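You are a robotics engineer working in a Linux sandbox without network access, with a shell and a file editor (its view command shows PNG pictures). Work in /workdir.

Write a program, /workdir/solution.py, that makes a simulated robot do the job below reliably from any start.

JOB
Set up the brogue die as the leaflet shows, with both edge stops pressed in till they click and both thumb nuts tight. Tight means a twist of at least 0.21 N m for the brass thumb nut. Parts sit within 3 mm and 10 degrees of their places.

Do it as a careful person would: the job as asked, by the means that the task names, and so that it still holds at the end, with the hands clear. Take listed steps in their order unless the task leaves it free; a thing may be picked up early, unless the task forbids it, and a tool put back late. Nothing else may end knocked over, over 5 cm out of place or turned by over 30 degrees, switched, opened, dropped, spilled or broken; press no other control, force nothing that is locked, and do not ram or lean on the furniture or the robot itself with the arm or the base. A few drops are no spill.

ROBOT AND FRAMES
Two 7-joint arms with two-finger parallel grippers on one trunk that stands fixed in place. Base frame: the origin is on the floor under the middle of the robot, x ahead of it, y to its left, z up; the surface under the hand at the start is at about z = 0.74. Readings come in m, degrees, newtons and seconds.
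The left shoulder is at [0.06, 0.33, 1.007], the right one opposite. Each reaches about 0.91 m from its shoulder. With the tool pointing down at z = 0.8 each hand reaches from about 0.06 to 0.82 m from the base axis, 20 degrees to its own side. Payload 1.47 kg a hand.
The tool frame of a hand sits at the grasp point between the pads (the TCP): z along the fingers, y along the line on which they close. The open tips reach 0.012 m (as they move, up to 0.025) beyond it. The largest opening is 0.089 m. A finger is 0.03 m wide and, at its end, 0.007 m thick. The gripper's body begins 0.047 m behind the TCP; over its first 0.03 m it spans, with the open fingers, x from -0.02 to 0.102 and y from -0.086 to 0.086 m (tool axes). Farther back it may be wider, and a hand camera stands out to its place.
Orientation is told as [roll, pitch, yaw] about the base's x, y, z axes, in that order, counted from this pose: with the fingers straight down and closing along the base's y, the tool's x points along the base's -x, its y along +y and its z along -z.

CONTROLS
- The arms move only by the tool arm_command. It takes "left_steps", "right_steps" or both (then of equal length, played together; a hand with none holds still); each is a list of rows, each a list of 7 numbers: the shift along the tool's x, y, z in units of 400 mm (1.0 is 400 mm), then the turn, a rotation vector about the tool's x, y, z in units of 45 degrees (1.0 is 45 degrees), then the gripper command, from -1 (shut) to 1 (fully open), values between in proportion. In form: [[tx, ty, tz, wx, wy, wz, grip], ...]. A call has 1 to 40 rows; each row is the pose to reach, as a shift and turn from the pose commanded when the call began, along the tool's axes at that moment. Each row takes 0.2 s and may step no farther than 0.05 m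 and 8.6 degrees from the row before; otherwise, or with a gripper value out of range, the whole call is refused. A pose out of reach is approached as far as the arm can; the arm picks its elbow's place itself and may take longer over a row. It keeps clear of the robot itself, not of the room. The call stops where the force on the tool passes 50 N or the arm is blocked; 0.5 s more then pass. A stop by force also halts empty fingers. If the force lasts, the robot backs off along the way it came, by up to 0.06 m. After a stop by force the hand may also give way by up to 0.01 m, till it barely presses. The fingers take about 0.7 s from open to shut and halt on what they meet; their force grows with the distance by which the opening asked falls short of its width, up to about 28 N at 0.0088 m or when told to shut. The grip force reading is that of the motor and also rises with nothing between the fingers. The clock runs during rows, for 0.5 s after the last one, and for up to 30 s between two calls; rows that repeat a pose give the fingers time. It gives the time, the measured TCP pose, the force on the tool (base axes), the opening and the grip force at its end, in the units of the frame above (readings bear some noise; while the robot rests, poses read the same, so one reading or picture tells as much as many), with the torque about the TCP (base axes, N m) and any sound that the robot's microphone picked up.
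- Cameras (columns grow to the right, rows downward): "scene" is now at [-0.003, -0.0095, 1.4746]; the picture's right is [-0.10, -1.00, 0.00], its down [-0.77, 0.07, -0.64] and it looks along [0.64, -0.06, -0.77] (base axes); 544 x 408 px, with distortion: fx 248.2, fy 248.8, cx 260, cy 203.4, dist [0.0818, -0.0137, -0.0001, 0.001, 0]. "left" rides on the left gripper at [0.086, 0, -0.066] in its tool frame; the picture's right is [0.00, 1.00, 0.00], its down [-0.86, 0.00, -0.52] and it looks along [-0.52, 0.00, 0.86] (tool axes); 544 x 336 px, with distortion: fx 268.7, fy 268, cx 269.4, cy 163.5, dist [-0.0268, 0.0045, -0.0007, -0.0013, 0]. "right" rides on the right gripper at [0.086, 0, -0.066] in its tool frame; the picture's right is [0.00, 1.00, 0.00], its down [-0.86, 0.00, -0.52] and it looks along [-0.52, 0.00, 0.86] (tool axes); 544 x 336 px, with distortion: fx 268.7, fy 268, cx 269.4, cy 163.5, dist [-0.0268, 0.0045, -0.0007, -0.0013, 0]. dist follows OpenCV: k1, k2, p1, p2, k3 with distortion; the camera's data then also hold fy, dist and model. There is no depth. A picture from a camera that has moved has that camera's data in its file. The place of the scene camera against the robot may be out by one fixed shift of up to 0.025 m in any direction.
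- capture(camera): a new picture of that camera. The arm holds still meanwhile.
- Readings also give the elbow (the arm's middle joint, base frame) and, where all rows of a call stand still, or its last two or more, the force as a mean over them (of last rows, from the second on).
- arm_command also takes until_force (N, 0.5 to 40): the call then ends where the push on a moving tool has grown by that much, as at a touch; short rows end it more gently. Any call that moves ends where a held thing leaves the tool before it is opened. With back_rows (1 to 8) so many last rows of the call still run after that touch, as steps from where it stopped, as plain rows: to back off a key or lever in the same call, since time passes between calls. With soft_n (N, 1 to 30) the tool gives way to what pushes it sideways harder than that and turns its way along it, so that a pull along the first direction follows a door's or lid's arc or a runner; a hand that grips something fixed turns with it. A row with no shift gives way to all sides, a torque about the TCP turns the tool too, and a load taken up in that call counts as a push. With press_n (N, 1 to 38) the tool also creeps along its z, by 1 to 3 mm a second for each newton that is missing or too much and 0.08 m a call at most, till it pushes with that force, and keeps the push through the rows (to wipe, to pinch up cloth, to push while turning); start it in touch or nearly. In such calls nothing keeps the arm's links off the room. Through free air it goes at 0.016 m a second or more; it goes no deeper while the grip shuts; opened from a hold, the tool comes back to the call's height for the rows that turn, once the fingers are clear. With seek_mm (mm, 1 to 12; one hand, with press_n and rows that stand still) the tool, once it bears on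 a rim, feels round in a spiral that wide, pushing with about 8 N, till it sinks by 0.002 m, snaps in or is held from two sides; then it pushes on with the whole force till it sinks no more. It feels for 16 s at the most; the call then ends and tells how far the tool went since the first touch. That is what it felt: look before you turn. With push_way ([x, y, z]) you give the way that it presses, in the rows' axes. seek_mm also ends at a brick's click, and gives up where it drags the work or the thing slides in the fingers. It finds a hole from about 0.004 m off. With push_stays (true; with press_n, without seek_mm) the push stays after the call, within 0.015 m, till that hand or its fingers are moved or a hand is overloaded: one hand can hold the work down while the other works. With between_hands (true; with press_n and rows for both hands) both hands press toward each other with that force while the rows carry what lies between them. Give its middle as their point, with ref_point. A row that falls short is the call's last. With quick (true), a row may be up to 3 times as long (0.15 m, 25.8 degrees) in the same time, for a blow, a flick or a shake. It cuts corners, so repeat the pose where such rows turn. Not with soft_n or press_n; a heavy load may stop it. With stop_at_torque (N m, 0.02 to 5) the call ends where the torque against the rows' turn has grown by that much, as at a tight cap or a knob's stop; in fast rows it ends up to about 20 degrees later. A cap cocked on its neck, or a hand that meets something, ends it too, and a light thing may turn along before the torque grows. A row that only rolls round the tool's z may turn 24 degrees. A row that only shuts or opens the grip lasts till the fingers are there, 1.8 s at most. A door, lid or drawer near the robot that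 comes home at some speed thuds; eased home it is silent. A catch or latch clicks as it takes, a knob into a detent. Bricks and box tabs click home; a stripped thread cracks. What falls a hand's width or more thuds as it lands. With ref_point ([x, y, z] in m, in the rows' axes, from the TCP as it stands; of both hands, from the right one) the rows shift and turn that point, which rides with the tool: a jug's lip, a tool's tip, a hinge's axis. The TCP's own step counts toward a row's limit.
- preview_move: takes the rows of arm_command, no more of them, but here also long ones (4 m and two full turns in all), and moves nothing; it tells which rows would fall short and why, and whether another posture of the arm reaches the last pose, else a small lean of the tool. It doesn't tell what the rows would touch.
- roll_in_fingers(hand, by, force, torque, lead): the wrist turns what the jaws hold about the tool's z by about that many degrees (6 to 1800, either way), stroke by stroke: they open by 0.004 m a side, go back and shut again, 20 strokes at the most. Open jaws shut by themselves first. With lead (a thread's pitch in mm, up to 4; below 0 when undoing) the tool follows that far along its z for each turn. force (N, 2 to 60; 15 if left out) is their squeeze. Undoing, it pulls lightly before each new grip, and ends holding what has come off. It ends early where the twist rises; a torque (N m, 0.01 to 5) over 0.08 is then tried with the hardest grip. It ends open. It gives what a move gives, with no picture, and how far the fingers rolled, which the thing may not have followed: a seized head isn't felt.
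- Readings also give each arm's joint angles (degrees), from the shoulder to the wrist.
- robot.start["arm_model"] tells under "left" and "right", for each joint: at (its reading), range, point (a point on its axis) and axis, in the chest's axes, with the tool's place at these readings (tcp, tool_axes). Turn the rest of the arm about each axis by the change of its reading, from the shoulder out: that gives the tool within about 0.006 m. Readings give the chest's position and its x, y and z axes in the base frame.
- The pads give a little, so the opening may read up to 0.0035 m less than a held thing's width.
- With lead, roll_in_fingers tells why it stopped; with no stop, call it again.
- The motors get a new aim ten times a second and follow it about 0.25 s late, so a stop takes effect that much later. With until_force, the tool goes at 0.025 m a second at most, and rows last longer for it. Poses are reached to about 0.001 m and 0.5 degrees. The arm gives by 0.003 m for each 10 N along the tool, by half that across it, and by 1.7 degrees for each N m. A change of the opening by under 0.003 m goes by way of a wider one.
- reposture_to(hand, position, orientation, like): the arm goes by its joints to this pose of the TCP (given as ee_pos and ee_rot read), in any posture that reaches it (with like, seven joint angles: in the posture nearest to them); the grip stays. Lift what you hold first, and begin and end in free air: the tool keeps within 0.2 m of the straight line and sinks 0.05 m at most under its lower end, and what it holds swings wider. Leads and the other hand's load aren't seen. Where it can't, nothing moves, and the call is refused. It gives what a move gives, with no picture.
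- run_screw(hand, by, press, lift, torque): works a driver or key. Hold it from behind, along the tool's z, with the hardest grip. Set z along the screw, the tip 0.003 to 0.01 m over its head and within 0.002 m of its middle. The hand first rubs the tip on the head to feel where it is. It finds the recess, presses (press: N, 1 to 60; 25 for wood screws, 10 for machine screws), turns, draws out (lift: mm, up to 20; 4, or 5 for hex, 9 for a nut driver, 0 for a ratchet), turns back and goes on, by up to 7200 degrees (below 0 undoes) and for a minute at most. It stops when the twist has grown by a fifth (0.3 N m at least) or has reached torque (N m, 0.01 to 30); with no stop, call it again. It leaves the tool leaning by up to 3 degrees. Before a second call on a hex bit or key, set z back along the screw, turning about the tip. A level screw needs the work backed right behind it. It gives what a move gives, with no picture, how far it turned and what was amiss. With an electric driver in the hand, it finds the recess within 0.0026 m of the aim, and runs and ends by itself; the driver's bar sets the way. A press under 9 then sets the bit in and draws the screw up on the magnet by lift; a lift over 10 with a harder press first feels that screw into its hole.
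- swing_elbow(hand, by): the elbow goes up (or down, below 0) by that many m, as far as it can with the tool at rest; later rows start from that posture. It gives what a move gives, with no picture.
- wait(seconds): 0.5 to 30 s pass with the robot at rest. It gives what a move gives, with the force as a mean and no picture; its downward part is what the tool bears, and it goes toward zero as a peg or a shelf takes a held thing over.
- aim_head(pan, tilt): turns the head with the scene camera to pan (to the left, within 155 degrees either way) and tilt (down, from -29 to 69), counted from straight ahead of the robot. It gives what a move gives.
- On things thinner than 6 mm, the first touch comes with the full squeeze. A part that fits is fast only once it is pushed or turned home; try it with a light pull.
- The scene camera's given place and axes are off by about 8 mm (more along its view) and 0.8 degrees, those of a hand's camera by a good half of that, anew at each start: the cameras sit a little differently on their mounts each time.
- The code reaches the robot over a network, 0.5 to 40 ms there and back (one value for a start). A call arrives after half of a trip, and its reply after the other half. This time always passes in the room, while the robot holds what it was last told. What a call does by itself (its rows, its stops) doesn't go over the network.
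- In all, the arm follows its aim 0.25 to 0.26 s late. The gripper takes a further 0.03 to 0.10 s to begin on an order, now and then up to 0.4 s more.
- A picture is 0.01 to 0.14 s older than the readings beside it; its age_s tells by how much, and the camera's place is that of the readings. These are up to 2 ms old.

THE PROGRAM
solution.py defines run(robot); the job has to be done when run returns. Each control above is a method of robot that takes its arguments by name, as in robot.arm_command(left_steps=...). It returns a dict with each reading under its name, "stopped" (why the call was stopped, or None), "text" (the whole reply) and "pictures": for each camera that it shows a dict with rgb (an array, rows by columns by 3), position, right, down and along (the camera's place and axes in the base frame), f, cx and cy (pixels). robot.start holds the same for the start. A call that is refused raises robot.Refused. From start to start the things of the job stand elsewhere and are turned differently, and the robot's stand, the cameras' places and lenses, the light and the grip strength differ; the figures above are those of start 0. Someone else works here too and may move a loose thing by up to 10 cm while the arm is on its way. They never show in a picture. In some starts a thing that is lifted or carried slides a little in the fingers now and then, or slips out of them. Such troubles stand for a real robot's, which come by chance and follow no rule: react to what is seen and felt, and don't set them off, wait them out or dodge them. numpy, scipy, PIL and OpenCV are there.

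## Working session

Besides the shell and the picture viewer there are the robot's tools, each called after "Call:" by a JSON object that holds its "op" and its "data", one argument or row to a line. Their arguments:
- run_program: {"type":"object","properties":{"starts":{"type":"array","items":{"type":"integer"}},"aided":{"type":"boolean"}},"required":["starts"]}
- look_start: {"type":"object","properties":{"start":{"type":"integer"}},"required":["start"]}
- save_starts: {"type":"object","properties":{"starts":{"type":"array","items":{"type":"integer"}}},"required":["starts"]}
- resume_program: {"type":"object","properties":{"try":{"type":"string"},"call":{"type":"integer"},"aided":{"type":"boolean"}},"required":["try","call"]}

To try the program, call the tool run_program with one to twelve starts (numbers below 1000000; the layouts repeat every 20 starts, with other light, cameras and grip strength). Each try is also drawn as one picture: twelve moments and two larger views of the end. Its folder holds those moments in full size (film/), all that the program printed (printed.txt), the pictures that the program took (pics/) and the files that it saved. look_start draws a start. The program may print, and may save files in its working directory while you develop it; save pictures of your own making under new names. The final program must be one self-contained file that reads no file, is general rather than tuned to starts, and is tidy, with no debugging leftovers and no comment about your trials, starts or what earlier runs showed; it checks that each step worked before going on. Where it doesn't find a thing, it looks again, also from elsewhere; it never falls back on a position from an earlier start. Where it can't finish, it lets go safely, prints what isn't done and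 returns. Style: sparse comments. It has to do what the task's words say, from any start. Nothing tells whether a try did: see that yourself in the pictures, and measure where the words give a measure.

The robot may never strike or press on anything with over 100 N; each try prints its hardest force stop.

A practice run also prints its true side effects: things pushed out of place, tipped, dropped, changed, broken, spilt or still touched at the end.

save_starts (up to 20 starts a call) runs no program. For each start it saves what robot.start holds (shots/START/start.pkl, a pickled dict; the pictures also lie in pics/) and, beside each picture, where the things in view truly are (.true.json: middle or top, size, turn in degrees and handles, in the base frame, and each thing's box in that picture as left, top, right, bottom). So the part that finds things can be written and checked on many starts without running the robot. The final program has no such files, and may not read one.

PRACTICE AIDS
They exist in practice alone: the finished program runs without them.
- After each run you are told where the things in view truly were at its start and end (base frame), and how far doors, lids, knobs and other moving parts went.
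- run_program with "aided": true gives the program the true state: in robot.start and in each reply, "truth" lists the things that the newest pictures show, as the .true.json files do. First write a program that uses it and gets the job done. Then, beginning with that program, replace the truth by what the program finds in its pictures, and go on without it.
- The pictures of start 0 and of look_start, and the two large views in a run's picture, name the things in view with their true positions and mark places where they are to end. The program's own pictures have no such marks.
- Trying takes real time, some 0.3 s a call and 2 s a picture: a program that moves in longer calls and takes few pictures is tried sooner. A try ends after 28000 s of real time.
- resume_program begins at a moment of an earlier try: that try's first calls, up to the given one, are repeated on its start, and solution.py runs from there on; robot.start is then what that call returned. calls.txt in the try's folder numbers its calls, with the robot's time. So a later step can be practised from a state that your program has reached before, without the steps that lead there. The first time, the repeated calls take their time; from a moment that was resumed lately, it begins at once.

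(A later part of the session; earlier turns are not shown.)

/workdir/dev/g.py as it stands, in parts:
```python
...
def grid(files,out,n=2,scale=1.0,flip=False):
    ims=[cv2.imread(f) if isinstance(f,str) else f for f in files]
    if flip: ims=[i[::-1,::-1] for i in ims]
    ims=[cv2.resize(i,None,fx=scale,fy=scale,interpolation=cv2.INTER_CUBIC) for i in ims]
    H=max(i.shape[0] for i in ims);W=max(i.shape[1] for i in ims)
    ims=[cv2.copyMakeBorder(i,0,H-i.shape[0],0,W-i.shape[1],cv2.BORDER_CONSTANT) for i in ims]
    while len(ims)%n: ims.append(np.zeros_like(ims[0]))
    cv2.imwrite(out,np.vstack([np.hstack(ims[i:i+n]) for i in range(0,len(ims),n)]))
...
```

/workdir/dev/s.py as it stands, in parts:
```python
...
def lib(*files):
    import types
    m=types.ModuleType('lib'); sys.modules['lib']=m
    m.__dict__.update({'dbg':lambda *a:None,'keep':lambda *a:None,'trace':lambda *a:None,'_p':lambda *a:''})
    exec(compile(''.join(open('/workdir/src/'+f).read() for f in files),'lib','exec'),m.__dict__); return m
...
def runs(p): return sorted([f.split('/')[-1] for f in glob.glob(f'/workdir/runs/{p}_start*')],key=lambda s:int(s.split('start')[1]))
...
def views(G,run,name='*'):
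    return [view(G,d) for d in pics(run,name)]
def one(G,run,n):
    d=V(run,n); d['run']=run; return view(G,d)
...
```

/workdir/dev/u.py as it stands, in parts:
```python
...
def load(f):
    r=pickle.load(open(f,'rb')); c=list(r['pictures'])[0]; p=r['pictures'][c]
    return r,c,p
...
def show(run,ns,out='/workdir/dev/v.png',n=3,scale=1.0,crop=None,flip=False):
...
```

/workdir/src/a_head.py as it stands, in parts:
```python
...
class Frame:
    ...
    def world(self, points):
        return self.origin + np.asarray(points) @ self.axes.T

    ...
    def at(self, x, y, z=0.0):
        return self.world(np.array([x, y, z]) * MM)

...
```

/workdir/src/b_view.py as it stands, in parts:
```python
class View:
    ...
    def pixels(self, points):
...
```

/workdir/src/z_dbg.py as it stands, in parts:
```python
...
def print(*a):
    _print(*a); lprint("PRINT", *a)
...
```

```bash
cd /workdir; ls runs/014_start10 | head -50; wc runs/014_start10/log.txt; grep -n "PART\|PRINT\|plan\|stored\|survey \|mount" runs/014_start10/log.txt | cut -c1-170 | head -70
```

```text
calls.txt
film
film.png
log.txt
pics
printed.txt
solution.py
v001_survey.pkl
v002_cal.pkl
v003_cal.pkl
v004_cal.pkl
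v005_cal.pkl
v006_cal.pkl
v007_cal.pkl
v008_survey.pkl
v009_cal.pkl
v010_cal.pkl
v011_cal.pkl
v012_cal.pkl
v013_cal.pkl
v014_cal.pkl
v015_scan.pkl
v016_scan.pkl
v017_scan.pkl
v018_scan.pkl
v019_scan.pkl
v020_scan.pkl
v021_scan.pkl
v022_scan.pkl
v023_check.pkl
v024_near.pkl
v025_near.pkl
v026_hover.pkl
v027_near.pkl
v028_near.pkl
v029_hover.pkl
v030_near.pkl
v031_near.pkl
v032_hover.pkl
v033_near.pkl
v034_near.pkl
v035_hover.pkl
v036_near.pkl
v037_near.pkl
v038_hover.pkl
v039_near.pkl
v040_near.pkl
v041_hover.pkl
v042_near.pkl
v043_near.pkl
  309  3723 24248 runs/014_start10/log.txt
20:  # mount [ 0.26 -3.93 -5.94  0.03 -0.11  0.2 ] [(array([634.96, -29.71, 776.31]), np.float64(0.04)), (array([515.11, -29.82, 772.35]), np.float64(0.04))] med 0.054 14
36:  # mount [ 0.23 -1.94 -0.81 -0.19  0.47 -0.15] [(array([635.09, -29.74, 775.77]), np.float64(0.03)), (array([515.17, -29.81, 771.85]), np.float64(0.04))] med 0.045 14
54:  # stored small[-95.0,230.0,2.5 tilt0 dir0 s0.56 stored]
55:  # stored small[-95.0,318.0,2.5 tilt0 dir0 s0.73 stored]
56:  # stored small[-40.0,186.0,2.5 tilt0 dir0 s0.65 stored]
57:  # stored small[-40.0,274.0,2.5 tilt0 dir0 s0.51 stored]
58:  # stored small[15.0,230.0,2.5 tilt0 dir0 s0.67 stored]
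59:  # stored small[15.0,274.0,2.5 tilt0 dir0 s0.64 stored]
60:  # stored large[-95.0,274.0,2.5 tilt0 dir0 s0.71 stored]
61:  # stored large[-40.0,230.0,2.5 tilt0 dir0 s0.79 stored]
62:  # stored large[15.0,186.0,2.5 tilt0 dir0 s0.76 stored]
63:  # stored large[15.0,318.0,2.5 tilt0 dir0 s0.78 stored]
64:  # stored diamond[-95.0,186.0,2.5 tilt0 dir0 s0.86 stored]
65:  # stored diamond[-40.0,318.0,2.5 tilt0 dir0 s0.96 stored]
66:  # stored edge[45.0,-228.0,5.0 tilt0 dir0 s1.01 stored]
67:  # stored edge[45.0,-292.0,5.0 tilt0 dir0 s1.00 stored]
68:  # survey spring[-195.3,7.7,-25.5 tilt90 dir179 s0.90 loose]
69:  # survey spring[162.0,-236.4,-25.5 tilt90 dir-174 s0.89 loose]
70:  # survey thumb[-112.2,-174.7,-14.0 tilt0 dir0 s0.84 loose]
71:  # survey thumb[-216.5,-142.3,-28.0 tilt0 dir0 s0.79 loose]
72:  # PART small[-95.0,230.0,2.5 tilt0 dir0 s0.56 stored] (13, -44)
73:  # plan seat left cost 24 h45 l35 -> h0 l35 [ 13. -44.   0.] open 18.5 24 True
87:  # PART small[-95.0,318.0,2.5 tilt0 dir0 s0.73 stored] (13, 0)
88:  # plan seat left cost 20 h-75 l35 -> h0 l35 [13. -0.  0.] open 18.5 24 True
96:PRINT small punch: the arm did not get there; looking again
106:  # PART small[-97.2,291.2,-9.8 tilt90 dir-94 s0.60 loose] (13, 0)
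107:  # plan lay left cost 45 h-94 l0 -> h-70 l0 [-218.  103.  -32.] open 18.5 18 True
112:PRINT small punch: it is no longer where it was; looking again
118:  # PART small[-96.3,298.7,-9.8 tilt90 dir-94 s0.57 loose] (13, 0)
119:  # plan lay left cost 25 h-94 l-14 -> h-70 l-14 [-218.  183.  -32.] open 18.5 63 True
135:  # PART small[-216.3,176.9,-11.5 tilt0 dir0 s0.63 loose] (13, 0)
136:  # plan seat left cost 22 h75 l35 -> h0 l35 [13. -0.  0.] open 18.5 24 False
137:  # plan seat right cost 24 h60 l35 -> h0 l35 [13. -0.  0.] open 18.5 24 True
143:PRINT small punch: it is no longer where it was; looking again
150:  # PART small[-216.4,177.2,-11.5 tilt0 dir0 s0.67 loose] (13, 0)
151:  # plan seat left cost 22 h75 l35 -> h0 l35 [13. -0.  0.] open 18.5 24 False
152:  # plan seat right cost 24 h60 l35 -> h0 l35 [13. -0.  0.] open 18.5 24 True
158:PRINT small punch: it is no longer where it was; looking again
165:  # PART small[-216.5,177.2,-11.5 tilt0 dir0 s0.66 loose] (13, 0)
166:  # plan seat left cost 22 h75 l35 -> h0 l35 [13. -0.  0.] open 18.5 24 False
167:  # plan seat right cost 24 h60 l35 -> h0 l35 [13. -0.  0.] open 18.5 24 True
173:PRINT small punch: it is no longer where it was; looking again
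180:  # PART small[-216.2,177.2,-11.5 tilt0 dir0 s0.61 loose] (13, 0)
181:  # plan seat left cost 22 h75 l35 -> h0 l35 [13. -0.  0.] open 18.5 24 False
182:  # plan seat right cost 24 h60 l35 -> h0 l35 [13. -0.  0.] open 18.5 24 True
188:PRINT small punch: it is no longer where it was; looking again
195:  # PART small[-216.4,177.1,-11.5 tilt0 dir0 s0.57 loose] (13, 0)
196:  # plan seat left cost 22 h75 l35 -> h0 l35 [13. -0.  0.] open 18.5 24 False
197:  # plan seat right cost 24 h60 l35 -> h0 l35 [13. -0.  0.] open 18.5 24 True
202:PRINT small punch: it is no longer where it was; looking again
209:  # PART small[-216.4,177.0,-11.5 tilt0 dir0 s0.57 loose] (13, 0)
210:  # plan seat left cost 22 h75 l35 -> h0 l35 [13. -0.  0.] open 18.5 24 False
211:  # plan seat right cost 24 h60 l35 -> h0 l35 [13. -0.  0.] open 18.5 24 True
217:PRINT small punch: it is no longer where it was; looking again
224:  # PART small[-216.5,177.1,-11.5 tilt0 dir0 s0.64 loose] (13, 0)
225:  # plan seat left cost 22 h75 l35 -> h0 l35 [13. -0.  0.] open 18.5 24 False
226:  # plan seat right cost 24 h60 l35 -> h0 l35 [13. -0.  0.] open 18.5 24 True
232:PRINT small punch: it is no longer where it was; looking again
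239:  # PART small[-216.4,177.0,-11.5 tilt0 dir0 s0.60 loose] (13, 0)
240:  # plan seat left cost 22 h75 l35 -> h0 l35 [13. -0.  0.] open 18.5 24 False
241:  # plan seat right cost 24 h60 l35 -> h0 l35 [13. -0.  0.] open 18.5 24 True
247:PRINT small punch: it is no longer where it was; looking again
254:  # PART small[-216.5,176.9,-11.5 tilt0 dir0 s0.62 loose] (13, 0)
255:  # plan seat left cost 22 h75 l35 -> h0 l35 [13. -0.  0.] open 18.5 24 False
256:  # plan seat right cost 24 h60 l35 -> h0 l35 [13. -0.  0.] open 18.5 24 True
262:PRINT small punch: it is no longer where it was; looking again
269:  # PART small[-216.3,177.1,-11.5 tilt0 dir0 s0.60 loose] (13, 0)
270:  # plan seat left cost 22 h75 l35 -> h0 l35 [13. -0.  0.] open 18.5 24 False
271:  # plan seat right cost 24 h60 l35 -> h0 l35 [13. -0.  0.] open 18.5 24 True
277:PRINT small punch: it is no longer where it was; looking again
```

```bash
cd /workdir; cat dev/s.py dev/u.py dev/g.py
```

```text
import sys,glob,re,pickle,numpy as np,cv2
sys.path.insert(0,'/workdir/dev')
from u import V,shows,grid
def lib(*files):
    import types
    m=types.ModuleType('lib'); sys.modules['lib']=m
    m.__dict__.update({'dbg':lambda *a:None,'keep':lambda *a:None,'trace':lambda *a:None,'_p':lambda *a:''})
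    exec(compile(''.join(open('/workdir/src/'+f).read() for f in files),'lib','exec'),m.__dict__); return m
def pics(run,name='*'):
    for f in sorted(glob.glob(f'/workdir/runs/{run}/v*_{name}.pkl')):
        d=pickle.load(open(f,'rb')); d['picture']['rgb']=cv2.imdecode(d['picture']['rgb'],1); d['name']=f.split('/')[-1][:-4]; d['run']=f.split('/')[-2]; yield d
def runs(p): return sorted([f.split('/')[-1] for f in glob.glob(f'/workdir/runs/{p}_start*')],key=lambda s:int(s.split('start')[1]))
_wood={}
def view(G,d):
    v=G.View(d['picture'],G.Frame(*d['pose']),d['camera'],d['mount'],d['width'],d['wood']); v.d=d
    v.die=d['die'] and G.Frame(*d['die'])
    if v.wood is None and v.die:
        k=d['run'],d['side']
        if k not in _wood:
            _wood[k]=G.wood_colour([G.View(e['picture'],G.Frame(*e['pose']),e['camera'],d['mount'],e['width'],None) for e in pics(d['run'],'cal') if e['side']==d['side']],v.die)
        v.wood=_wood[k]
    return v
def views(G,run,name='*'):
    return [view(G,d) for d in pics(run,name)]
def one(G,run,n):
    d=V(run,n); d['run']=run; return view(G,d)
def crop(G,v,part,size=60,k=4,sunk=0,extra=None):
    x,y=v.pixels(part.middle); out=[]
    m=G.likeness(v,part.kind.colour if part.kind is not G.PLATE else 'red')
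    for im in (v.rgb[...,::-1].copy(),cv2.cvtColor((m*255*(1 if extra is None else .4+.6*extra)).astype(np.uint8),cv2.COLOR_GRAY2BGR)):
        c=cv2.resize(cv2.getRectSubPix(im,(size,size),(float(x),float(y))),None,fx=k,fy=k,interpolation=cv2.INTER_CUBIC)
        P=G.outline(part.kind,part.middle[None],part.frame.axes[:,2][None],v.position,sunk)[0][0]
        for p in (v.pixels(P)-[x,y])*k+size*k/2-.5: cv2.circle(c,tuple(int(round(t)) for t in p),1,(0,255,0),-1)
        out.append(c)
    return out
import pickle,numpy as np,cv2,sys
sys.path.insert(0,'/workdir/dev')
from g import grid
from base import rot
def load(f):
    r=pickle.load(open(f,'rb')); c=list(r['pictures'])[0]; p=r['pictures'][c]
    return r,c,p
def bgr(f): return np.ascontiguousarray(load(f)[2]['rgb'][...,::-1])
from scipy.spatial.transform import Rotation as Rot
from scipy.optimize import least_squares
class Cam:
    def __init__(s,p,corr=np.zeros(6)):
        s.p=p; s.rgb=p['rgb']
        R=np.array([p['right'],p['down'],p['along']],float).T
        u,_,v=np.linalg.svd(R); s.R0=u@v; s.t0=np.array(p['position'],float)
        s.K=np.array([[p['f'],0,p['cx']],[0,p['fy'],p['cy']],[0,0,1.]]); s.d=np.array(p['dist'],float)
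        s.set(corr)
    def set(s,c):
        s.R=s.R0@Rot.from_rotvec(c[3:6]).as_matrix(); s.t=s.t0+s.R0@c[:3]; return s
    def proj(s,P):
        P=np.asarray(P,float); q=(P-s.t)@s.R; x=q[...,0]/q[...,2]; y=q[...,1]/q[...,2]
        k1,k2,p1,p2,k3=s.d; r=x*x+y*y; f=1+r*(k1+r*(k2+r*k3))
        return np.stack([s.K[0,0]*(x*f+2*p1*x*y+p2*(r+2*x*x))+s.K[0,2], s.K[1,1]*(y*f+p1*(r+2*y*y)+2*p2*x*y)+s.K[1,2]],-1)
    def ray(s,uv):
        n=cv2.undistortPoints(np.asarray(uv,float).reshape(-1,1,2),s.K,s.d).reshape(-1,2)
        return np.c_[n,np.ones(len(n))]@s.R.T
    def hit(s,uv,z):
        d=s.ray(uv); return s.t+d*((z-s.t[2])/d[:,2:3])
    def ortho(s,x0,x1,y0,y1,z,res=0.0005):
        X,Y=np.meshgrid(np.arange(x1,x0,-res),np.arange(y1,y0,-res),indexing='ij')
        uv=s.proj(np.stack([X,Y,np.full_like(X,z)],-1)).astype(np.float32)
        return cv2.remap(s.rgb,uv[...,0],uv[...,1],cv2.INTER_CUBIC),X,Y
import glob
def V(run,n):
    f=glob.glob(f'/workdir/runs/{run if '_' in run else run+'*'}/v{n:03d}_*.pkl')[0]; d=pickle.load(open(f,'rb')); d['picture']['rgb']=cv2.imdecode(d['picture']['rgb'],1); d['name']=f.split('/')[-1][:-4]; return d
def show(run,ns,out='/workdir/dev/v.png',n=3,scale=1.0,crop=None,flip=False):
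    ims=[]
    for k in ns:
        d=V(run,k); im=d['picture']['rgb'][...,::-1]
        if crop: im=im[crop[1]:crop[3],crop[0]:crop[2]]
        if flip: im=im[::-1,::-1]
        im=cv2.resize(im,None,fx=scale,fy=scale,interpolation=cv2.INTER_CUBIC); cv2.putText(im,d['name'],(3,14),0,.5,(0,255,255)); ims.append(im)
    grid(ims,out,n)

def shows(items,out='/workdir/dev/v.png',n=3,scale=1.0,crop=None):
    ims=[]
    for run,k in items:
        d=V(run,k); im=d['picture']['rgb'][...,::-1]
        if crop: im=im[crop[1]:crop[3],crop[0]:crop[2]]
        im=cv2.resize(im,None,fx=scale,fy=scale,interpolation=cv2.INTER_CUBIC); cv2.putText(im,run+' '+d['name'],(3,14),0,.5,(0,255,255)); ims.append(im)
    grid(ims,out,n)
import sys,cv2,numpy as np
def grid(files,out,n=2,scale=1.0,flip=False):
    ims=[cv2.imread(f) if isinstance(f,str) else f for f in files]
    if flip: ims=[i[::-1,::-1] for i in ims]
    ims=[cv2.resize(i,None,fx=scale,fy=scale,interpolation=cv2.INTER_CUBIC) for i in ims]
    H=max(i.shape[0] for i in ims);W=max(i.shape[1] for i in ims)
    ims=[cv2.copyMakeBorder(i,0,H-i.shape[0],0,W-i.shape[1],cv2.BORDER_CONSTANT) for i in ims]
    while len(ims)%n: ims.append(np.zeros_like(ims[0]))
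    cv2.imwrite(out,np.vstack([np.hstack(ims[i:i+n]) for i in range(0,len(ims),n)]))
if __name__=='__main__':
    grid(sys.argv[5:],sys.argv[1],int(sys.argv[2]),float(sys.argv[3]),bool(int(sys.argv[4])))
```

```bash
cd /workdir; sed -n 72,143p runs/014_start10/log.txt | cut -c1-260
```

```text
  # PART small[-95.0,230.0,2.5 tilt0 dir0 s0.56 stored] (13, -44)
  # plan seat left cost 24 h45 l35 -> h0 l35 [ 13. -44.   0.] open 18.5 24 True
    55 r 8 t140 p 399.6,-410.3,1066.7 h0 l0 e -0.4,-0.3,-0.6 a0.1 F -0.7,0.4,0.2 T-0.01 w88.9/89.0  
    56 l 14 t143 p 536.9,196.8,839.9 h45 l35 e 0.2,-0.2,0.4 a0.1 F -0.6,0.6,0.2 T-0.01 w18.4/18.5  
    57 l 9 t145 p 536.7,197.9,804.5 h45 l35 e 0.0,0.9,-0.0 a0.1 F -0.2,-0.4,0.1 T0.00 w18.4/18.5 until=8 
    58 l 2 t146 p 536.7,197.9,804.5 h45 l35 e 0.0,0.9,-0.0 a0.1 F -0.1,-0.1,-0.8 T-0.02 w9.4/0.0  
    59 l 20 t151 p 643.9,-73.5,850.7 h0 l35 e -0.3,0.2,-0.8 a0.2 F 0.3,0.3,0.5 T0.02 w8.7/0.0  
    60 l 6 t153 p 643.7,-72.7,829.4 h0 l35 e -0.5,1.0,-0.1 a0.3 F -0.8,-0.1,-0.6 T-0.01 w8.7/0.0 until=8 
    61 l 3 t154 p 644.8,-74.6,829.9 h0 l35 e 0.6,-0.9,0.4 a0.2 F 0.1,-0.2,-0.6 T0.02 w8.7/0.0  
    62 l 4 t155 p 644.0,-74.1,817.1 h0 l35 e -0.2,-0.4,-0.4 a0.3 F 1.4,-0.8,-0.4 T0.00 w8.7/0.0 until=8 
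    63 l 2 t156 p 644.0,-74.2,817.0 h0 l35 e -0.2,-0.5,-0.5 a0.3 F 0.4,-0.2,-0.1 T0.02 w11.4/12.0  
    64 l 7 t158 p 643.9,-74.2,848.3 h0 l35 e -0.3,-0.5,-1.2 a0.3 F 0.8,-0.4,0.1 T-0.01 w11.4/12.0  
    65 l 12 t161 p 539.6,-76.3,851.6 h0 l55 e 1.5,-2.5,0.6 a0.3 F -0.5,0.0,-0.1 T0.03 w88.8/89.0  
    pic 023 check
  # sees small[13.0,-44.0,10.0 tilt0 dir0 s0.56 loose] 0.90
  # PART small[-95.0,318.0,2.5 tilt0 dir0 s0.73 stored] (13, 0)
  # plan seat left cost 20 h-75 l35 -> h0 l35 [13. -0.  0.] open 18.5 24 True
    68 l 19 t166 p 536.9,292.7,840.2 h-75 l35 e -1.8,0.1,0.7 a0.3 F 0.8,1.0,0.4 T-0.01 w18.4/18.5  
    69 l 3 t167 p 539.8,292.6,839.3 h-75 l35 e 1.1,-0.0,-0.2 a0.3 F -0.3,0.2,0.4 T0.00 w18.4/18.5  
    70 l 9 t169 p 539.3,291.7,804.3 h-75 l35 e 0.6,-0.9,-0.2 a0.4 F -0.3,-0.7,0.0 T-0.01 w18.4/18.5 until=8 
    71 l 2 t170 p 539.3,291.6,804.4 h-75 l35 e 0.6,-1.0,-0.1 a0.3 F 0.7,-0.2,0.6 T-0.01 w8.9/0.0  
    72 l 23 t175 p 639.1,-5.6,895.9 h-6 l35 e -5.6,24.1,44.6 a6.0 F 0.4,-0.7,-0.6 T0.00 w8.9/0.0  ['left hand out of reach, approached as far as the arm can: row 16 (row 16: joint 7 at its end (1 is at the shoulder); short by 0.027 m and 6.0 degrees)']
    73 l 10 t176 p 639.4,-5.1,899.2 h-5 l35 e -5.3,24.6,47.9 a5.4 F -1.4,0.2,-0.6 T0.01 w8.9/0.0  ['left hand out of reach, approached as far as the arm can: row 3 (row 3: joint 7 at its end (1 is at the shoulder); short by 0.023 m and 6.0 degrees)']
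    74 l 8 t176 p 639.4,-6.3,899.3 h-5 l35 e -5.3,23.4,48.0 a5.5 F 0.5,0.6,0.4 T0.02 w8.9/0.0  ['left hand out of reach, approached as far as the arm can: row 1 (row 1: joint 7 at its end (1 is at the shoulder); short by 0.024 m and 5.0 degrees)']
PRINT small punch: the arm did not get there; looking again
    75 l 17 t180 p 538.8,290.6,833.3 h-75 l35 e 0.1,-2.0,3.8 a0.4 F 0.8,0.1,0.2 T0.02 w8.9/0.0  
    76 l 7 t182 p 538.5,291.0,808.2 h-75 l35 e -0.2,-1.6,3.7 a0.4 F 0.7,-1.0,0.9 T0.00 w8.9/0.0 until=4 
    77 l 2 t183 p 538.5,291.0,808.2 h-75 l35 e -0.2,-1.6,3.7 a0.4 F 0.7,0.1,0.7 T0.02 w18.8/18.5  
    78 l 7 t185 p 538.3,289.8,840.8 h-75 l35 e -0.4,-2.8,4.3 a0.4 F -0.8,-0.7,0.6 T-0.01 w18.8/18.5  
    79 l 16 t189 p 479.9,236.0,888.3 h-5 l35 e 0.4,-1.9,3.3 a0.3 F 0.4,0.0,0.5 T-0.03 w88.7/89.0  
    pic 024 near
    81 l 6 t191 p 491.2,346.8,892.1 h-5 l35 e 2.1,-0.7,7.1 a0.4 F -0.3,0.2,0.6 T0.02 w88.7/89.0  
    pic 025 near
  # examine small[-97.2,291.2,-9.8 tilt90 dir-94 s0.60 loose] small[-41.4,305.8,-9.8 tilt90 dir-90 s0.55 loose] small[13.5,303.6,-9.8 tilt90 dir-92 s0.53 loose]
  # PART small[-97.2,291.2,-9.8 tilt90 dir-94 s0.60 loose] (13, 0)
  # plan lay left cost 45 h-94 l0 -> h-70 l0 [-218.  103.  -32.] open 18.5 18 True
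    84 l 19 t202 p 536.9,265.7,825.5 h-94 l-0 e -1.2,-3.2,3.6 a0.4 F -0.2,0.1,-0.3 T0.01 w18.7/18.5  
    85 l 3 t204 p 538.4,269.0,821.3 h-94 l-0 e 0.3,0.1,-0.6 a0.4 F 0.1,-0.1,1.1 T0.00 w18.7/18.5  
    pic 026 hover
  # sees small[-97.2,291.2,-9.8 tilt90 dir-94 s0.60 loose] 0.14
PRINT small punch: it is no longer where it was; looking again
    87 l 19 t208 p 475.5,214.6,884.7 h-8 l35 e 0.1,-0.2,-0.3 a0.2 F 0.7,-0.3,-0.2 T0.02 w88.6/89.0  
    pic 027 near
    89 l 6 t210 p 488.9,325.5,888.0 h-8 l35 e -2.1,1.8,3.0 a0.2 F 0.0,-0.8,-0.1 T0.04 w88.6/89.0  
    pic 028 near
  # examine small[-41.7,193.1,-9.8 tilt90 dir-92 s0.64 loose] small[-96.3,298.7,-9.8 tilt90 dir-94 s0.57 loose] small[13.3,219.3,-9.8 tilt90 dir-88 s0.57 loose]
  # PART small[-96.3,298.7,-9.8 tilt90 dir-94 s0.57 loose] (13, 0)
  # plan lay left cost 25 h-94 l-14 -> h-70 l-14 [-218.  183.  -32.] open 18.5 63 True
    92 l 20 t222 p 539.1,273.3,826.8 h-94 l-14 e 0.3,1.1,2.0 a0.2 F 0.8,-0.1,0.2 T0.04 w18.7/18.5  
    93 l 3 t224 p 538.9,272.2,824.9 h-94 l-14 e 0.1,-0.0,0.1 a0.2 F -0.4,0.2,-0.1 T0.00 w18.7/18.5  
    pic 029 hover
  # sees small[-96.3,298.7,-9.8 tilt90 dir-94 s0.57 loose] 0.32
    95 l 9 t226 p 539.1,272.5,791.0 h-94 l-14 e 0.3,0.3,1.2 a0.0 F 0.0,0.9,4.4 T-0.02 w18.6/18.5 until=8 
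    96 l 2 t227 p 538.9,272.6,790.7 h-94 l-14 e 0.1,0.4,0.9 a0.2 F -0.2,0.6,5.7 T-0.04 w8.8/0.0  
    97 l 20 t232 p 423.8,134.2,792.9 h-70 l-14 e 0.1,0.7,-1.1 a0.2 F -0.5,0.2,-0.4 T-0.02 w8.8/0.0  
    98 l 8 t234 p 423.9,132.6,776.7 h-70 l-14 e 0.2,-0.9,12.7 a0.2 F -0.5,1.3,0.9 T0.03 w8.8/0.0 until=4 ['stopped in row 6 (left): touch']
    99 l 2 t235 p 423.9,132.6,776.7 h-70 l-14 e 0.2,-0.9,0.0 a0.2 F -1.0,0.2,0.0 T-0.02 w12.0/12.0  
    100 l 7 t237 p 423.8,134.2,808.8 h-70 l-14 e 0.1,0.7,0.1 a0.2 F -0.2,-0.6,-0.6 T-0.03 w12.0/12.0  
    101 l 17 t240 p 351.3,109.4,883.4 h-29 l35 e 1.0,1.1,-1.6 a0.3 F 0.1,0.2,-0.2 T0.04 w88.9/89.0  
    pic 030 near
    103 l 6 t242 p 403.7,205.9,883.0 h-29 l35 e 0.6,1.1,-2.0 a0.3 F -0.6,0.0,0.6 T-0.01 w88.9/89.0  
    pic 031 near
  # examine small[-216.3,176.9,-11.5 tilt0 dir0 s0.63 loose] small[-75.8,156.6,-14.2 tilt104 dir-179 s0.49 loose] small[-151.5,55.5,-2.6 tilt90 dir-92 s0.43 loose]
  # PART small[-216.3,176.9,-11.5 tilt0 dir0 s0.63 loose] (13, 0)
  # plan seat left cost 22 h75 l35 -> h0 l35 [13. -0.  0.] open 18.5 24 False
  # plan seat right cost 24 h60 l35 -> h0 l35 [13. -0.  0.] open 18.5 24 True
    107 l 10 t250 p 401.9,411.1,1063.7 h0 l0 e 1.9,1.1,-3.6 a0.1 F -0.1,0.4,-0.7 T-0.01 w88.9/89.0  
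    108 r 21 t254 p 414.7,143.4,824.4 h60 l35 e -1.6,0.3,-1.1 a0.3 F 0.7,-0.4,0.2 T-0.04 w18.4/18.5  
    109 r 3 t256 p 416.9,144.5,826.6 h60 l35 e 0.6,1.4,1.1 a0.3 F -0.4,1.0,0.4 T0.01 w18.4/18.5  
    pic 032 hover
  # sees small[-216.3,176.9,-11.5 tilt0 dir0 s0.63 loose] 0.21
PRINT small punch: it is no longer where it was; looking again
```

```bash
cd /workdir; sed -n 70,76p runs/014_start10/calls.txt | cut -c1-300; python3 -c "
import pickle,numpy as np
d=pickle.load(open('shots/0/start.pkl','rb'))
for s in ['left','right']:
    m=d['arm_model'][s]
    for k,v in m.items(): print(s,k,np.round(v,3).tolist())
"; ls dev
```

```text
70 169.2 s arm_command
71 170.5 s arm_command
72 174.6 s arm_command
73 175.7 s arm_command
74 176.4 s arm_command
75 180.4 s arm_command
76 182.3 s arm_command
left at [107.05, -44.92, -80.81, 97.9, -44.22, 90.78, -150.8]
left range [[-175.0, 175.0], [-116.0, 118.0], [-175.0, 175.0], [-3.0, 181.0], [-175.0, 175.0], [-95.0, 178.0], [-175.0, 175.0]]
left point [[0.06, 0.33, 0.0], [0.06, 0.33, 0.0], [0.121, 0.528, 0.208], [0.168, 0.507, 0.213], [0.493, 0.388, 0.274], [0.493, 0.388, 0.274], [0.56, 0.351, 0.177]]
left axis [[0.0, 0.0, -1.0], [0.956, -0.293, 0.0], [-0.207, -0.675, -0.708], [0.358, 0.621, -0.697], [-0.874, 0.487, -0.014], [0.487, 0.874, 0.0], [-0.001, 0.0, 1.0]]
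an1.py
an2.py
b.sh
ba.py
base.py
build.sh
cal011.pkl
corr0.npy
g.py
kin.py
lay.py
prof.py
r_a.png
r_b.png
s.py
s_a.png
t.py
t2.py
t3.py
t4.py
u.py
v.png
v2.pngTraceback (most recent call last):
  File "<string>", line 6, in <module>
    for k,v in m.items(): print(s,k,np.round(v,3).tolist())
                                    ~~~~~~~~^^^^^
    return _wrapfunc(a, 'round', decimals=decimals, out=out)
    return _wrapit(obj, method, *args, **kwds)
    result = getattr(arr, method)(*args, **kwds)
numpy._core._exceptions._UFuncOutputCastingError: Cannot cast ufunc 'multiply' output from dtype('float64') to dtype('bool') with casting rule 'same_kind'
```

```bash
cd /workdir; cat dev/kin.py; python3 -c "
import pickle,numpy as np
d=pickle.load(open('shots/0/start.pkl','rb'))
print(d['arm_model'])
print(d['text'][-1500:])
"; ls runs; head -20 runs/014_start10/log.txt | cut -c1-200
```

```text
from u import *
class Kin:
    def __init__(s,st,h):
        m=st['arm_model'][h]; s.q0=np.radians(m['at']); s.lim=np.radians(m['range'])
        C=np.array(st['chest axes']).T; o=np.array(st['chest position'])
        s.pt=np.array(m['point'])@C.T+o; s.ax=np.array(m['axis'])@C.T; s.ax/=np.linalg.norm(s.ax,axis=1)[:,None]
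        s.p=C@m['tcp']+o; s.R=C@np.array(m['tool_axes']).T
    def fk(s,q):
        R=np.eye(3);t=np.zeros(3);P=[];A=[]
        for i in range(7):
            P.append(R@s.pt[i]+t);A.append(R@s.ax[i])
            r=Rot.from_rotvec(s.ax[i]*(q[i]-s.q0[i])).as_matrix()
            t=R@(s.pt[i]-r@s.pt[i])+t;R=R@r
        return R@s.p+t,R@s.R,np.array(P),np.array(A)
    def ik(s,p,R,qr,w=0.003):
        def f(q):
            a,B,P,_=s.fk(q)
            return np.r_[(a-p),0.3*Rot.from_matrix(B@R.T).as_rotvec(),w*(q-qr)*[0,0,3,0,0,0,0],1e-4*(q-qr)]
        r=least_squares(f,qr,bounds=(s.lim[:,0],s.lim[:,1])); return r.x,np.linalg.norm(r.fun[:6])
if __name__=='__main__':
    st=pickle.load(open('/workdir/shots/1/start.pkl','rb'))
    np.set_printoptions(suppress=True,precision=3,linewidth=200)
    k=Kin(st,'left'); print(k.fk(np.zeros(7)))
    print(k.fk(np.radians([175.4, -81.9, -92.0, 84.6, -118.3, 82.7, 82.2]))[:3])
    for p,rpy in [([.45,.3,1.0],(0,0,0)),([.54,.156,.81],(0,0,0)),([.54,.338,.81],(0,-25,0)),([.7,.338,.81],(0,-25,0)),([.7,.056,.81],(0,-25,0)),([.685,-.196,.81],(0,-25,0)),([.685,-.196,.81],(0,-35,0)),([.685,-.196,.81],(0,-45,0)),([.685,-.196,.81],(0,-25,-45)),([.685,-.218,.81],(0,-30,-45)),([.685,-.218,.81],(0,-35,-45)),([.685,-.196,.81],(0,40,180)),([.685,-.218,.81],(0,35,135)),([.54,.338,.81],(0,40,180))]:
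        q,e=k.ik(np.array(p),rot(rpy),np.radians([30,40,0,90,0,60,-150 if abs(rpy[2])<90 else 30]))
        print(p,rpy,np.degrees(q).round(),round(e*1000,1),k.fk(q)[2][3])
{'left': {'at': [107.05, -44.92, -80.81, 97.9, -44.22, 90.78, -150.8], 'range': [[-175.0, 175.0], [-116.0, 118.0], [-175.0, 175.0], [-3.0, 181.0], [-175.0, 175.0], [-95.0, 178.0], [-175.0, 175.0]], 'point': [[0.06, 0.33, 0.0], [0.06, 0.33, 0.0], [0.1207, 0.5278, 0.2075], [0.1685, 0.5069, 0.2134], [0.4933, 0.3879, 0.2739], [0.4933, 0.3879, 0.2739], [0.5597, 0.3509, 0.1769]], 'axis': [[0.0, 0.0, -1.0], [0.956, -0.2933, 0.0], [-0.2071, -0.6751, -0.7081], [0.3576, 0.6214, -0.6971], [-0.8735, 0.4866, -0.0144], [0.4867, 0.8736, 0.0004], [-0.0009, 0.0001, 1.0]], 'slides': [False, False, False, False, False, False, False], 'tcp': [0.5599, 0.3509, 0.0271], 'tool_axes': [[-1.0, -0.0014, -0.0009], [-0.0014, 1.0, -0.0001], [0.0009, -0.0001, -1.0]]}, 'right': {'at': [48.38, -18.04, -11.11, 119.19, -3.5, 78.55, -141.51], 'range': [[-175.0, 175.0], [-116.0, 118.0], [-175.0, 175.0], [-3.0, 181.0], [-175.0, 175.0], [-95.0, 178.0], [-175.0, 175.0]], 'point': [[0.06, -0.33, 0.0], [0.06, -0.33, 0.0], [-0.0003, -0.3978, 0.2786], [0.0398, -0.3679, 0.2946], [0.3175, -0.1531, 0.3024], [0.3175, -0.1531, 0.3024], [0.377, -0.1058, 0.2054]], 'axis': [[0.0, 0.0, 1.0], [-0.7475, 0.6642, 0.0], [-0.2057, -0.2315, 0.9508], [-0.6118, 0.7888, 0.0597], [0.7671, 0.61, -0.1985], [-0.6224, 0.7827, -0.0001], [0.0001, -0.0001, -1.0]], 'slides': [False, False, False, False, False, False, False], 'tcp': [0.377, -0.1058, 0.0556], 'tool_axes': [[-1.0, -0.0001, -0.0001], [-0.0001, 1.0, -0.0001], [0.0001, -0.0001, -1.0]]}}
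time_s: 0.0
left_ee_pos: [0.5599, 0.3509, 1.034]
left_ee_rot: [0.0, -0.1, 0.1]
left_wrist_force: [-0.6, -0.3, -0.4]
left_ft_torque: [0.0, 0.02, 0.01]
left_grip_width: 0.089
left_grip_force: 0.1
left_joint angles: [107.1, -44.9, -80.8, 97.9, -44.2, 90.8, -150.8]
left_elbow: [0.1689, 0.5081, 1.2183]
right_ee_pos: [0.3771, -0.1058, 1.0626]
right_ee_rot: [0.0, 0.0, 0.0]
right_wrist_force: [0.7, 0.2, -0.5]
right_ft_torque: [0.0, 0.01, 0.01]
right_grip_width: 0.089
right_grip_force: 0.0
right_joint angles: [48.4, -18.0, -11.1, 119.2, -3.5, 78.5, -141.5]
right_elbow: [0.0389, -0.3679, 1.3005]
chest position: [0.0001, -0.0001, 1.0071]
chest axes: [[1.0, 0.0, 0.0], [0.0, 1.0, 0.0], [0.0, 0.0, 1.0]]
head pan, tilt: [-5.5, 50.2]
002_start1
003_start0
004_start0
005_start0
006_start0
007_start0
008_start0
009_start0
010_start10
010_start18
010_start4
010_start8
011_start1
011_start11
011_start12
011_start13
011_start14
011_start15
011_start2
011_start3
011_start5
011_start6
011_start7
011_start9
012_start16
012_start17
012_start19
012_start20
012_start23
014_start10
    1 l 5 t2 p 483.0,332.5,1045.9 h-180 l-0 e 3.0,2.5,-1.4 a0.1 F 0.4,0.5,0.1 T-0.03 w88.7/89.0  
    3 l 5 t7 p 400.6,410.7,1069.0 h-0 l0 e 0.6,0.7,1.7 a0.1 F -0.1,0.4,0.1 T0.01 w88.7/89.0  
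    4 r 40 t15 p 468.4,-296.8,1049.7 h-133 l-0 e 1.1,1.0,-1.3 a0.2 F -0.1,-0.6,0.2 T-0.01 w88.9/89.0  
    5 r 8 t17 p 480.7,-329.5,1047.2 h-180 l0 e 0.7,0.5,-0.1 a0.0 F 0.4,-0.1,0.9 T-0.01 w88.9/89.0  
    7 r 5 t23 p 398.4,-410.6,1067.7 h-0 l0 e -1.6,-0.6,0.4 a0.1 F -0.1,-0.1,0.3 T-0.01 w88.9/89.0  
    8 r 12 t26 p 498.4,-42.6,1000.5 h0 l32 e -1.6,-2.6,0.5 a0.1 F 0.1,0.3,-0.6 T-0.03 w88.9/89.0  
    pic 001 survey
    10 r 9 t29 p 598.9,-29.0,876.5 h3 l40 e -1.0,1.0,0.5 a0.1 F 0.2,-0.4,0.5 T0.01 w88.9/89.0  
    pic 002 cal
    12 r 15 t33 p 589.7,-39.5,876.3 h63 l35 e -0.2,0.5,0.3 a0.2 F 1.0,-0.2,-1.0 T-0.05 w88.9/89.0  
    pic 003 cal
    14 r 14 t36 p 520.2,-29.3,875.3 h108 l10 e 0.3,1.0,-0.7 a0.1 F -0.4,-1.0,-1.3 T-0.01 w88.9/89.0  
    pic 004 cal
    16 r 18 t40 p 499.8,-60.9,874.4 h28 l10 e -0.2,-0.5,-1.6 a0.2 F 0.0,-0.3,-0.1 T-0.01 w88.9/89.0  
    pic 005 cal
    18 r 17 t44 p 520.1,-59.6,875.9 h-47 l15 e 0.1,0.7,-0.1 a0.1 F 0.0,0.7,-0.9 T-0.01 w88.9/89.0  
    pic 006 cal
    20 r 16 t48 p 520.0,-69.6,875.9 h-112 l0 e -0.0,0.7,-0.1 a0.2 F 0.5,0.1,-0.7 T0.00 w88.9/89.0  
    pic 007 cal
  # mount [ 0.26 -3.93 -5.94  0.03 -0.11  0.2 ] [(array([634.96, -29.71, 776.31]), np.float64(0.04)), (array([515.11, -29.82, 772.35]), np.float64(0.04))] med 0.054 141 jit 0.34
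```

```bash
cd /workdir/dev; python3 -c "
from u import *
show('014_start10',[23,24,25,26,30,32],n=2,scale=1.3)"
```

```text
(no output)
```

View /workdir/dev/v.png

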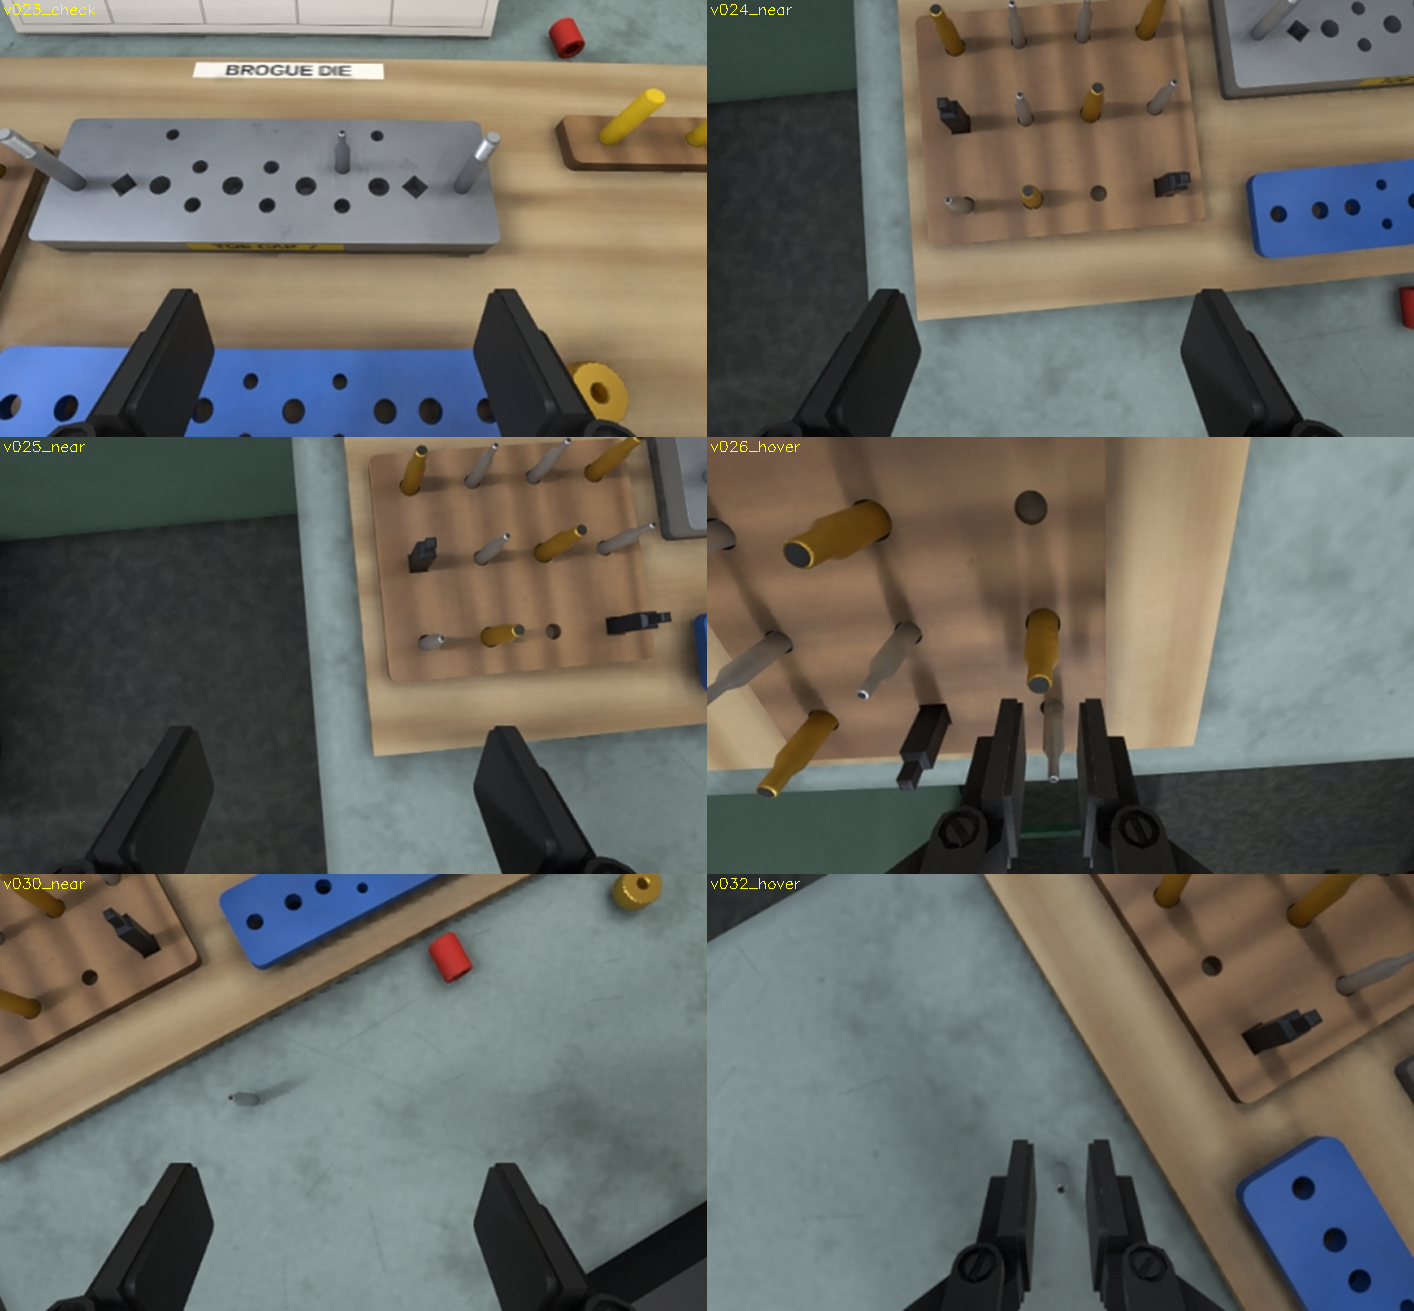

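```bash
cd /workdir/dev; cat t.py; ls ../runs/012_start16 | tr '\n' ' '
```

```text
from s import *
import time
G=lib('a_head.py','b_view.py','c_sight.py')
K={'small punch':G.SMALL,'large punch':G.LARGE,'diamond punch':G.DIAMOND,'red rubber spring':G.SPRING,'brass thumb nut':G.NUT}
def scene_from(v,skip):
    sc=G.Scene(v.die); sc.parts.append(G.Part(G.PLATE,G.Frame(v.die.at(-120,0,-12),v.die.axes)))
    for h in G.STOP.store: sc.parts.append(G.Part(G.STOP,G.Frame(v.die.at(*h,-22),v.die.axes),'stored'))
    for t in v.d['truth']:
        if 'punch' in t['name'] and t['tilt']<10 and t is not skip: sc.parts.append(G.Part.along(K[t['name']],np.array(t['centre']),G.UP,0))
    return sc
for r in runs('012'):
    vs=views(G,r,'near')
    log=[l.split() for l in open(f'/workdir/runs/{r}/log.txt') if re.match(r'[a-z]+ punch -?[0-9.]+,',l)]
    for l,a,b in zip(log,vs[::2],vs[1::2]):
        k=K[l[0]+' punch']; c=a.die.world(np.array(eval(l[2]))*1e-3)
        sc=scene_from(a,None); t0=time.time()
        ps=G.Finder(sc,k,[a,b]).find(c,0.03)
        print(r[4:],l[0],l[2],'tilt',l[3],'yaw',l[4],'|',' '.join('e%s t%.0f d%.0f s%.2f'%(((p.middle-c)*1e3).round(1).tolist(),p.tilt,G.bearing(p.frame.axes[:,2]),p.score) for p in ps[:2]),'%.1fs'%(time.time()-t0))
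calls.txt film film.png log.txt pics printed.txt solution.py v001_survey.pkl v002_cal.pkl v003_cal.pkl v004_cal.pkl v005_cal.pkl v006_cal.pkl v007_cal.pkl v008_scan.pkl v009_scan.pkl v010_scan.pkl v011_scan.pkl v012_scan.pkl v013_scan.pkl v014_high.pkl v015_high.pkl v016_near.pkl v017_near.pkl v018_near.pkl v019_near.pkl v020_near.pkl v021_near.pkl v022_near.pkl v023_near.pkl v024_near.pkl v025_near.pkl v026_near.pkl v027_near.pkl v028_near.pkl v029_near.pkl v030_near.pkl v031_near.pkl 
```

```bash
cd /workdir/dev; cat > t5.py <<'E'
from s import *
G=lib('a_head.py','b_view.py','c_sight.py')
items=[]
for r in runs('012'):
    vs=views(G,r,'near')
    log=[l.split() for l in open(f'/workdir/runs/{r}/log.txt') if re.match(r'[a-z]+ punch -?[0-9.]+,',l)]
    for l,a,b in zip(log,vs[::2],vs[1::2]):
        if l[0]=='small': items.append((a,a.die.world(np.array(eval(l[2]))*1e-3)))
for n,p in ((24,(-70,290,-10)),(25,(-70,290,-10)),(30,(-216,177,-20)),(23,(13,-44,10))):
    v=one(G,'014_start10',n); items.append((v,v.die.at(*p)))
print(len(items))
ims=[]
for v,c in items[:12]+items[-4:]:
    x,y=v.pixels(c)
    rgb=cv2.GaussianBlur(v.rgb.astype(np.float32),(0,0),0.9)
    L=np.log(rgb+4); med=np.log(cv2.medianBlur(v.rgb,35)+4.0)
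    d=L-med; ch=(d[...,2]-d[...,0])
    for im in (v.rgb[...,::-1].copy(),cv2.cvtColor(np.clip(128+ch*300,0,255).astype(np.uint8),cv2.COLOR_GRAY2BGR)):
        ims.append(cv2.resize(cv2.getRectSubPix(im,(110,110),(float(x),float(y))),None,fx=1.6,fy=1.6,interpolation=cv2.INTER_CUBIC))
grid(ims,'v.png',8)
E
python3 t5.py
```

```text
11
```

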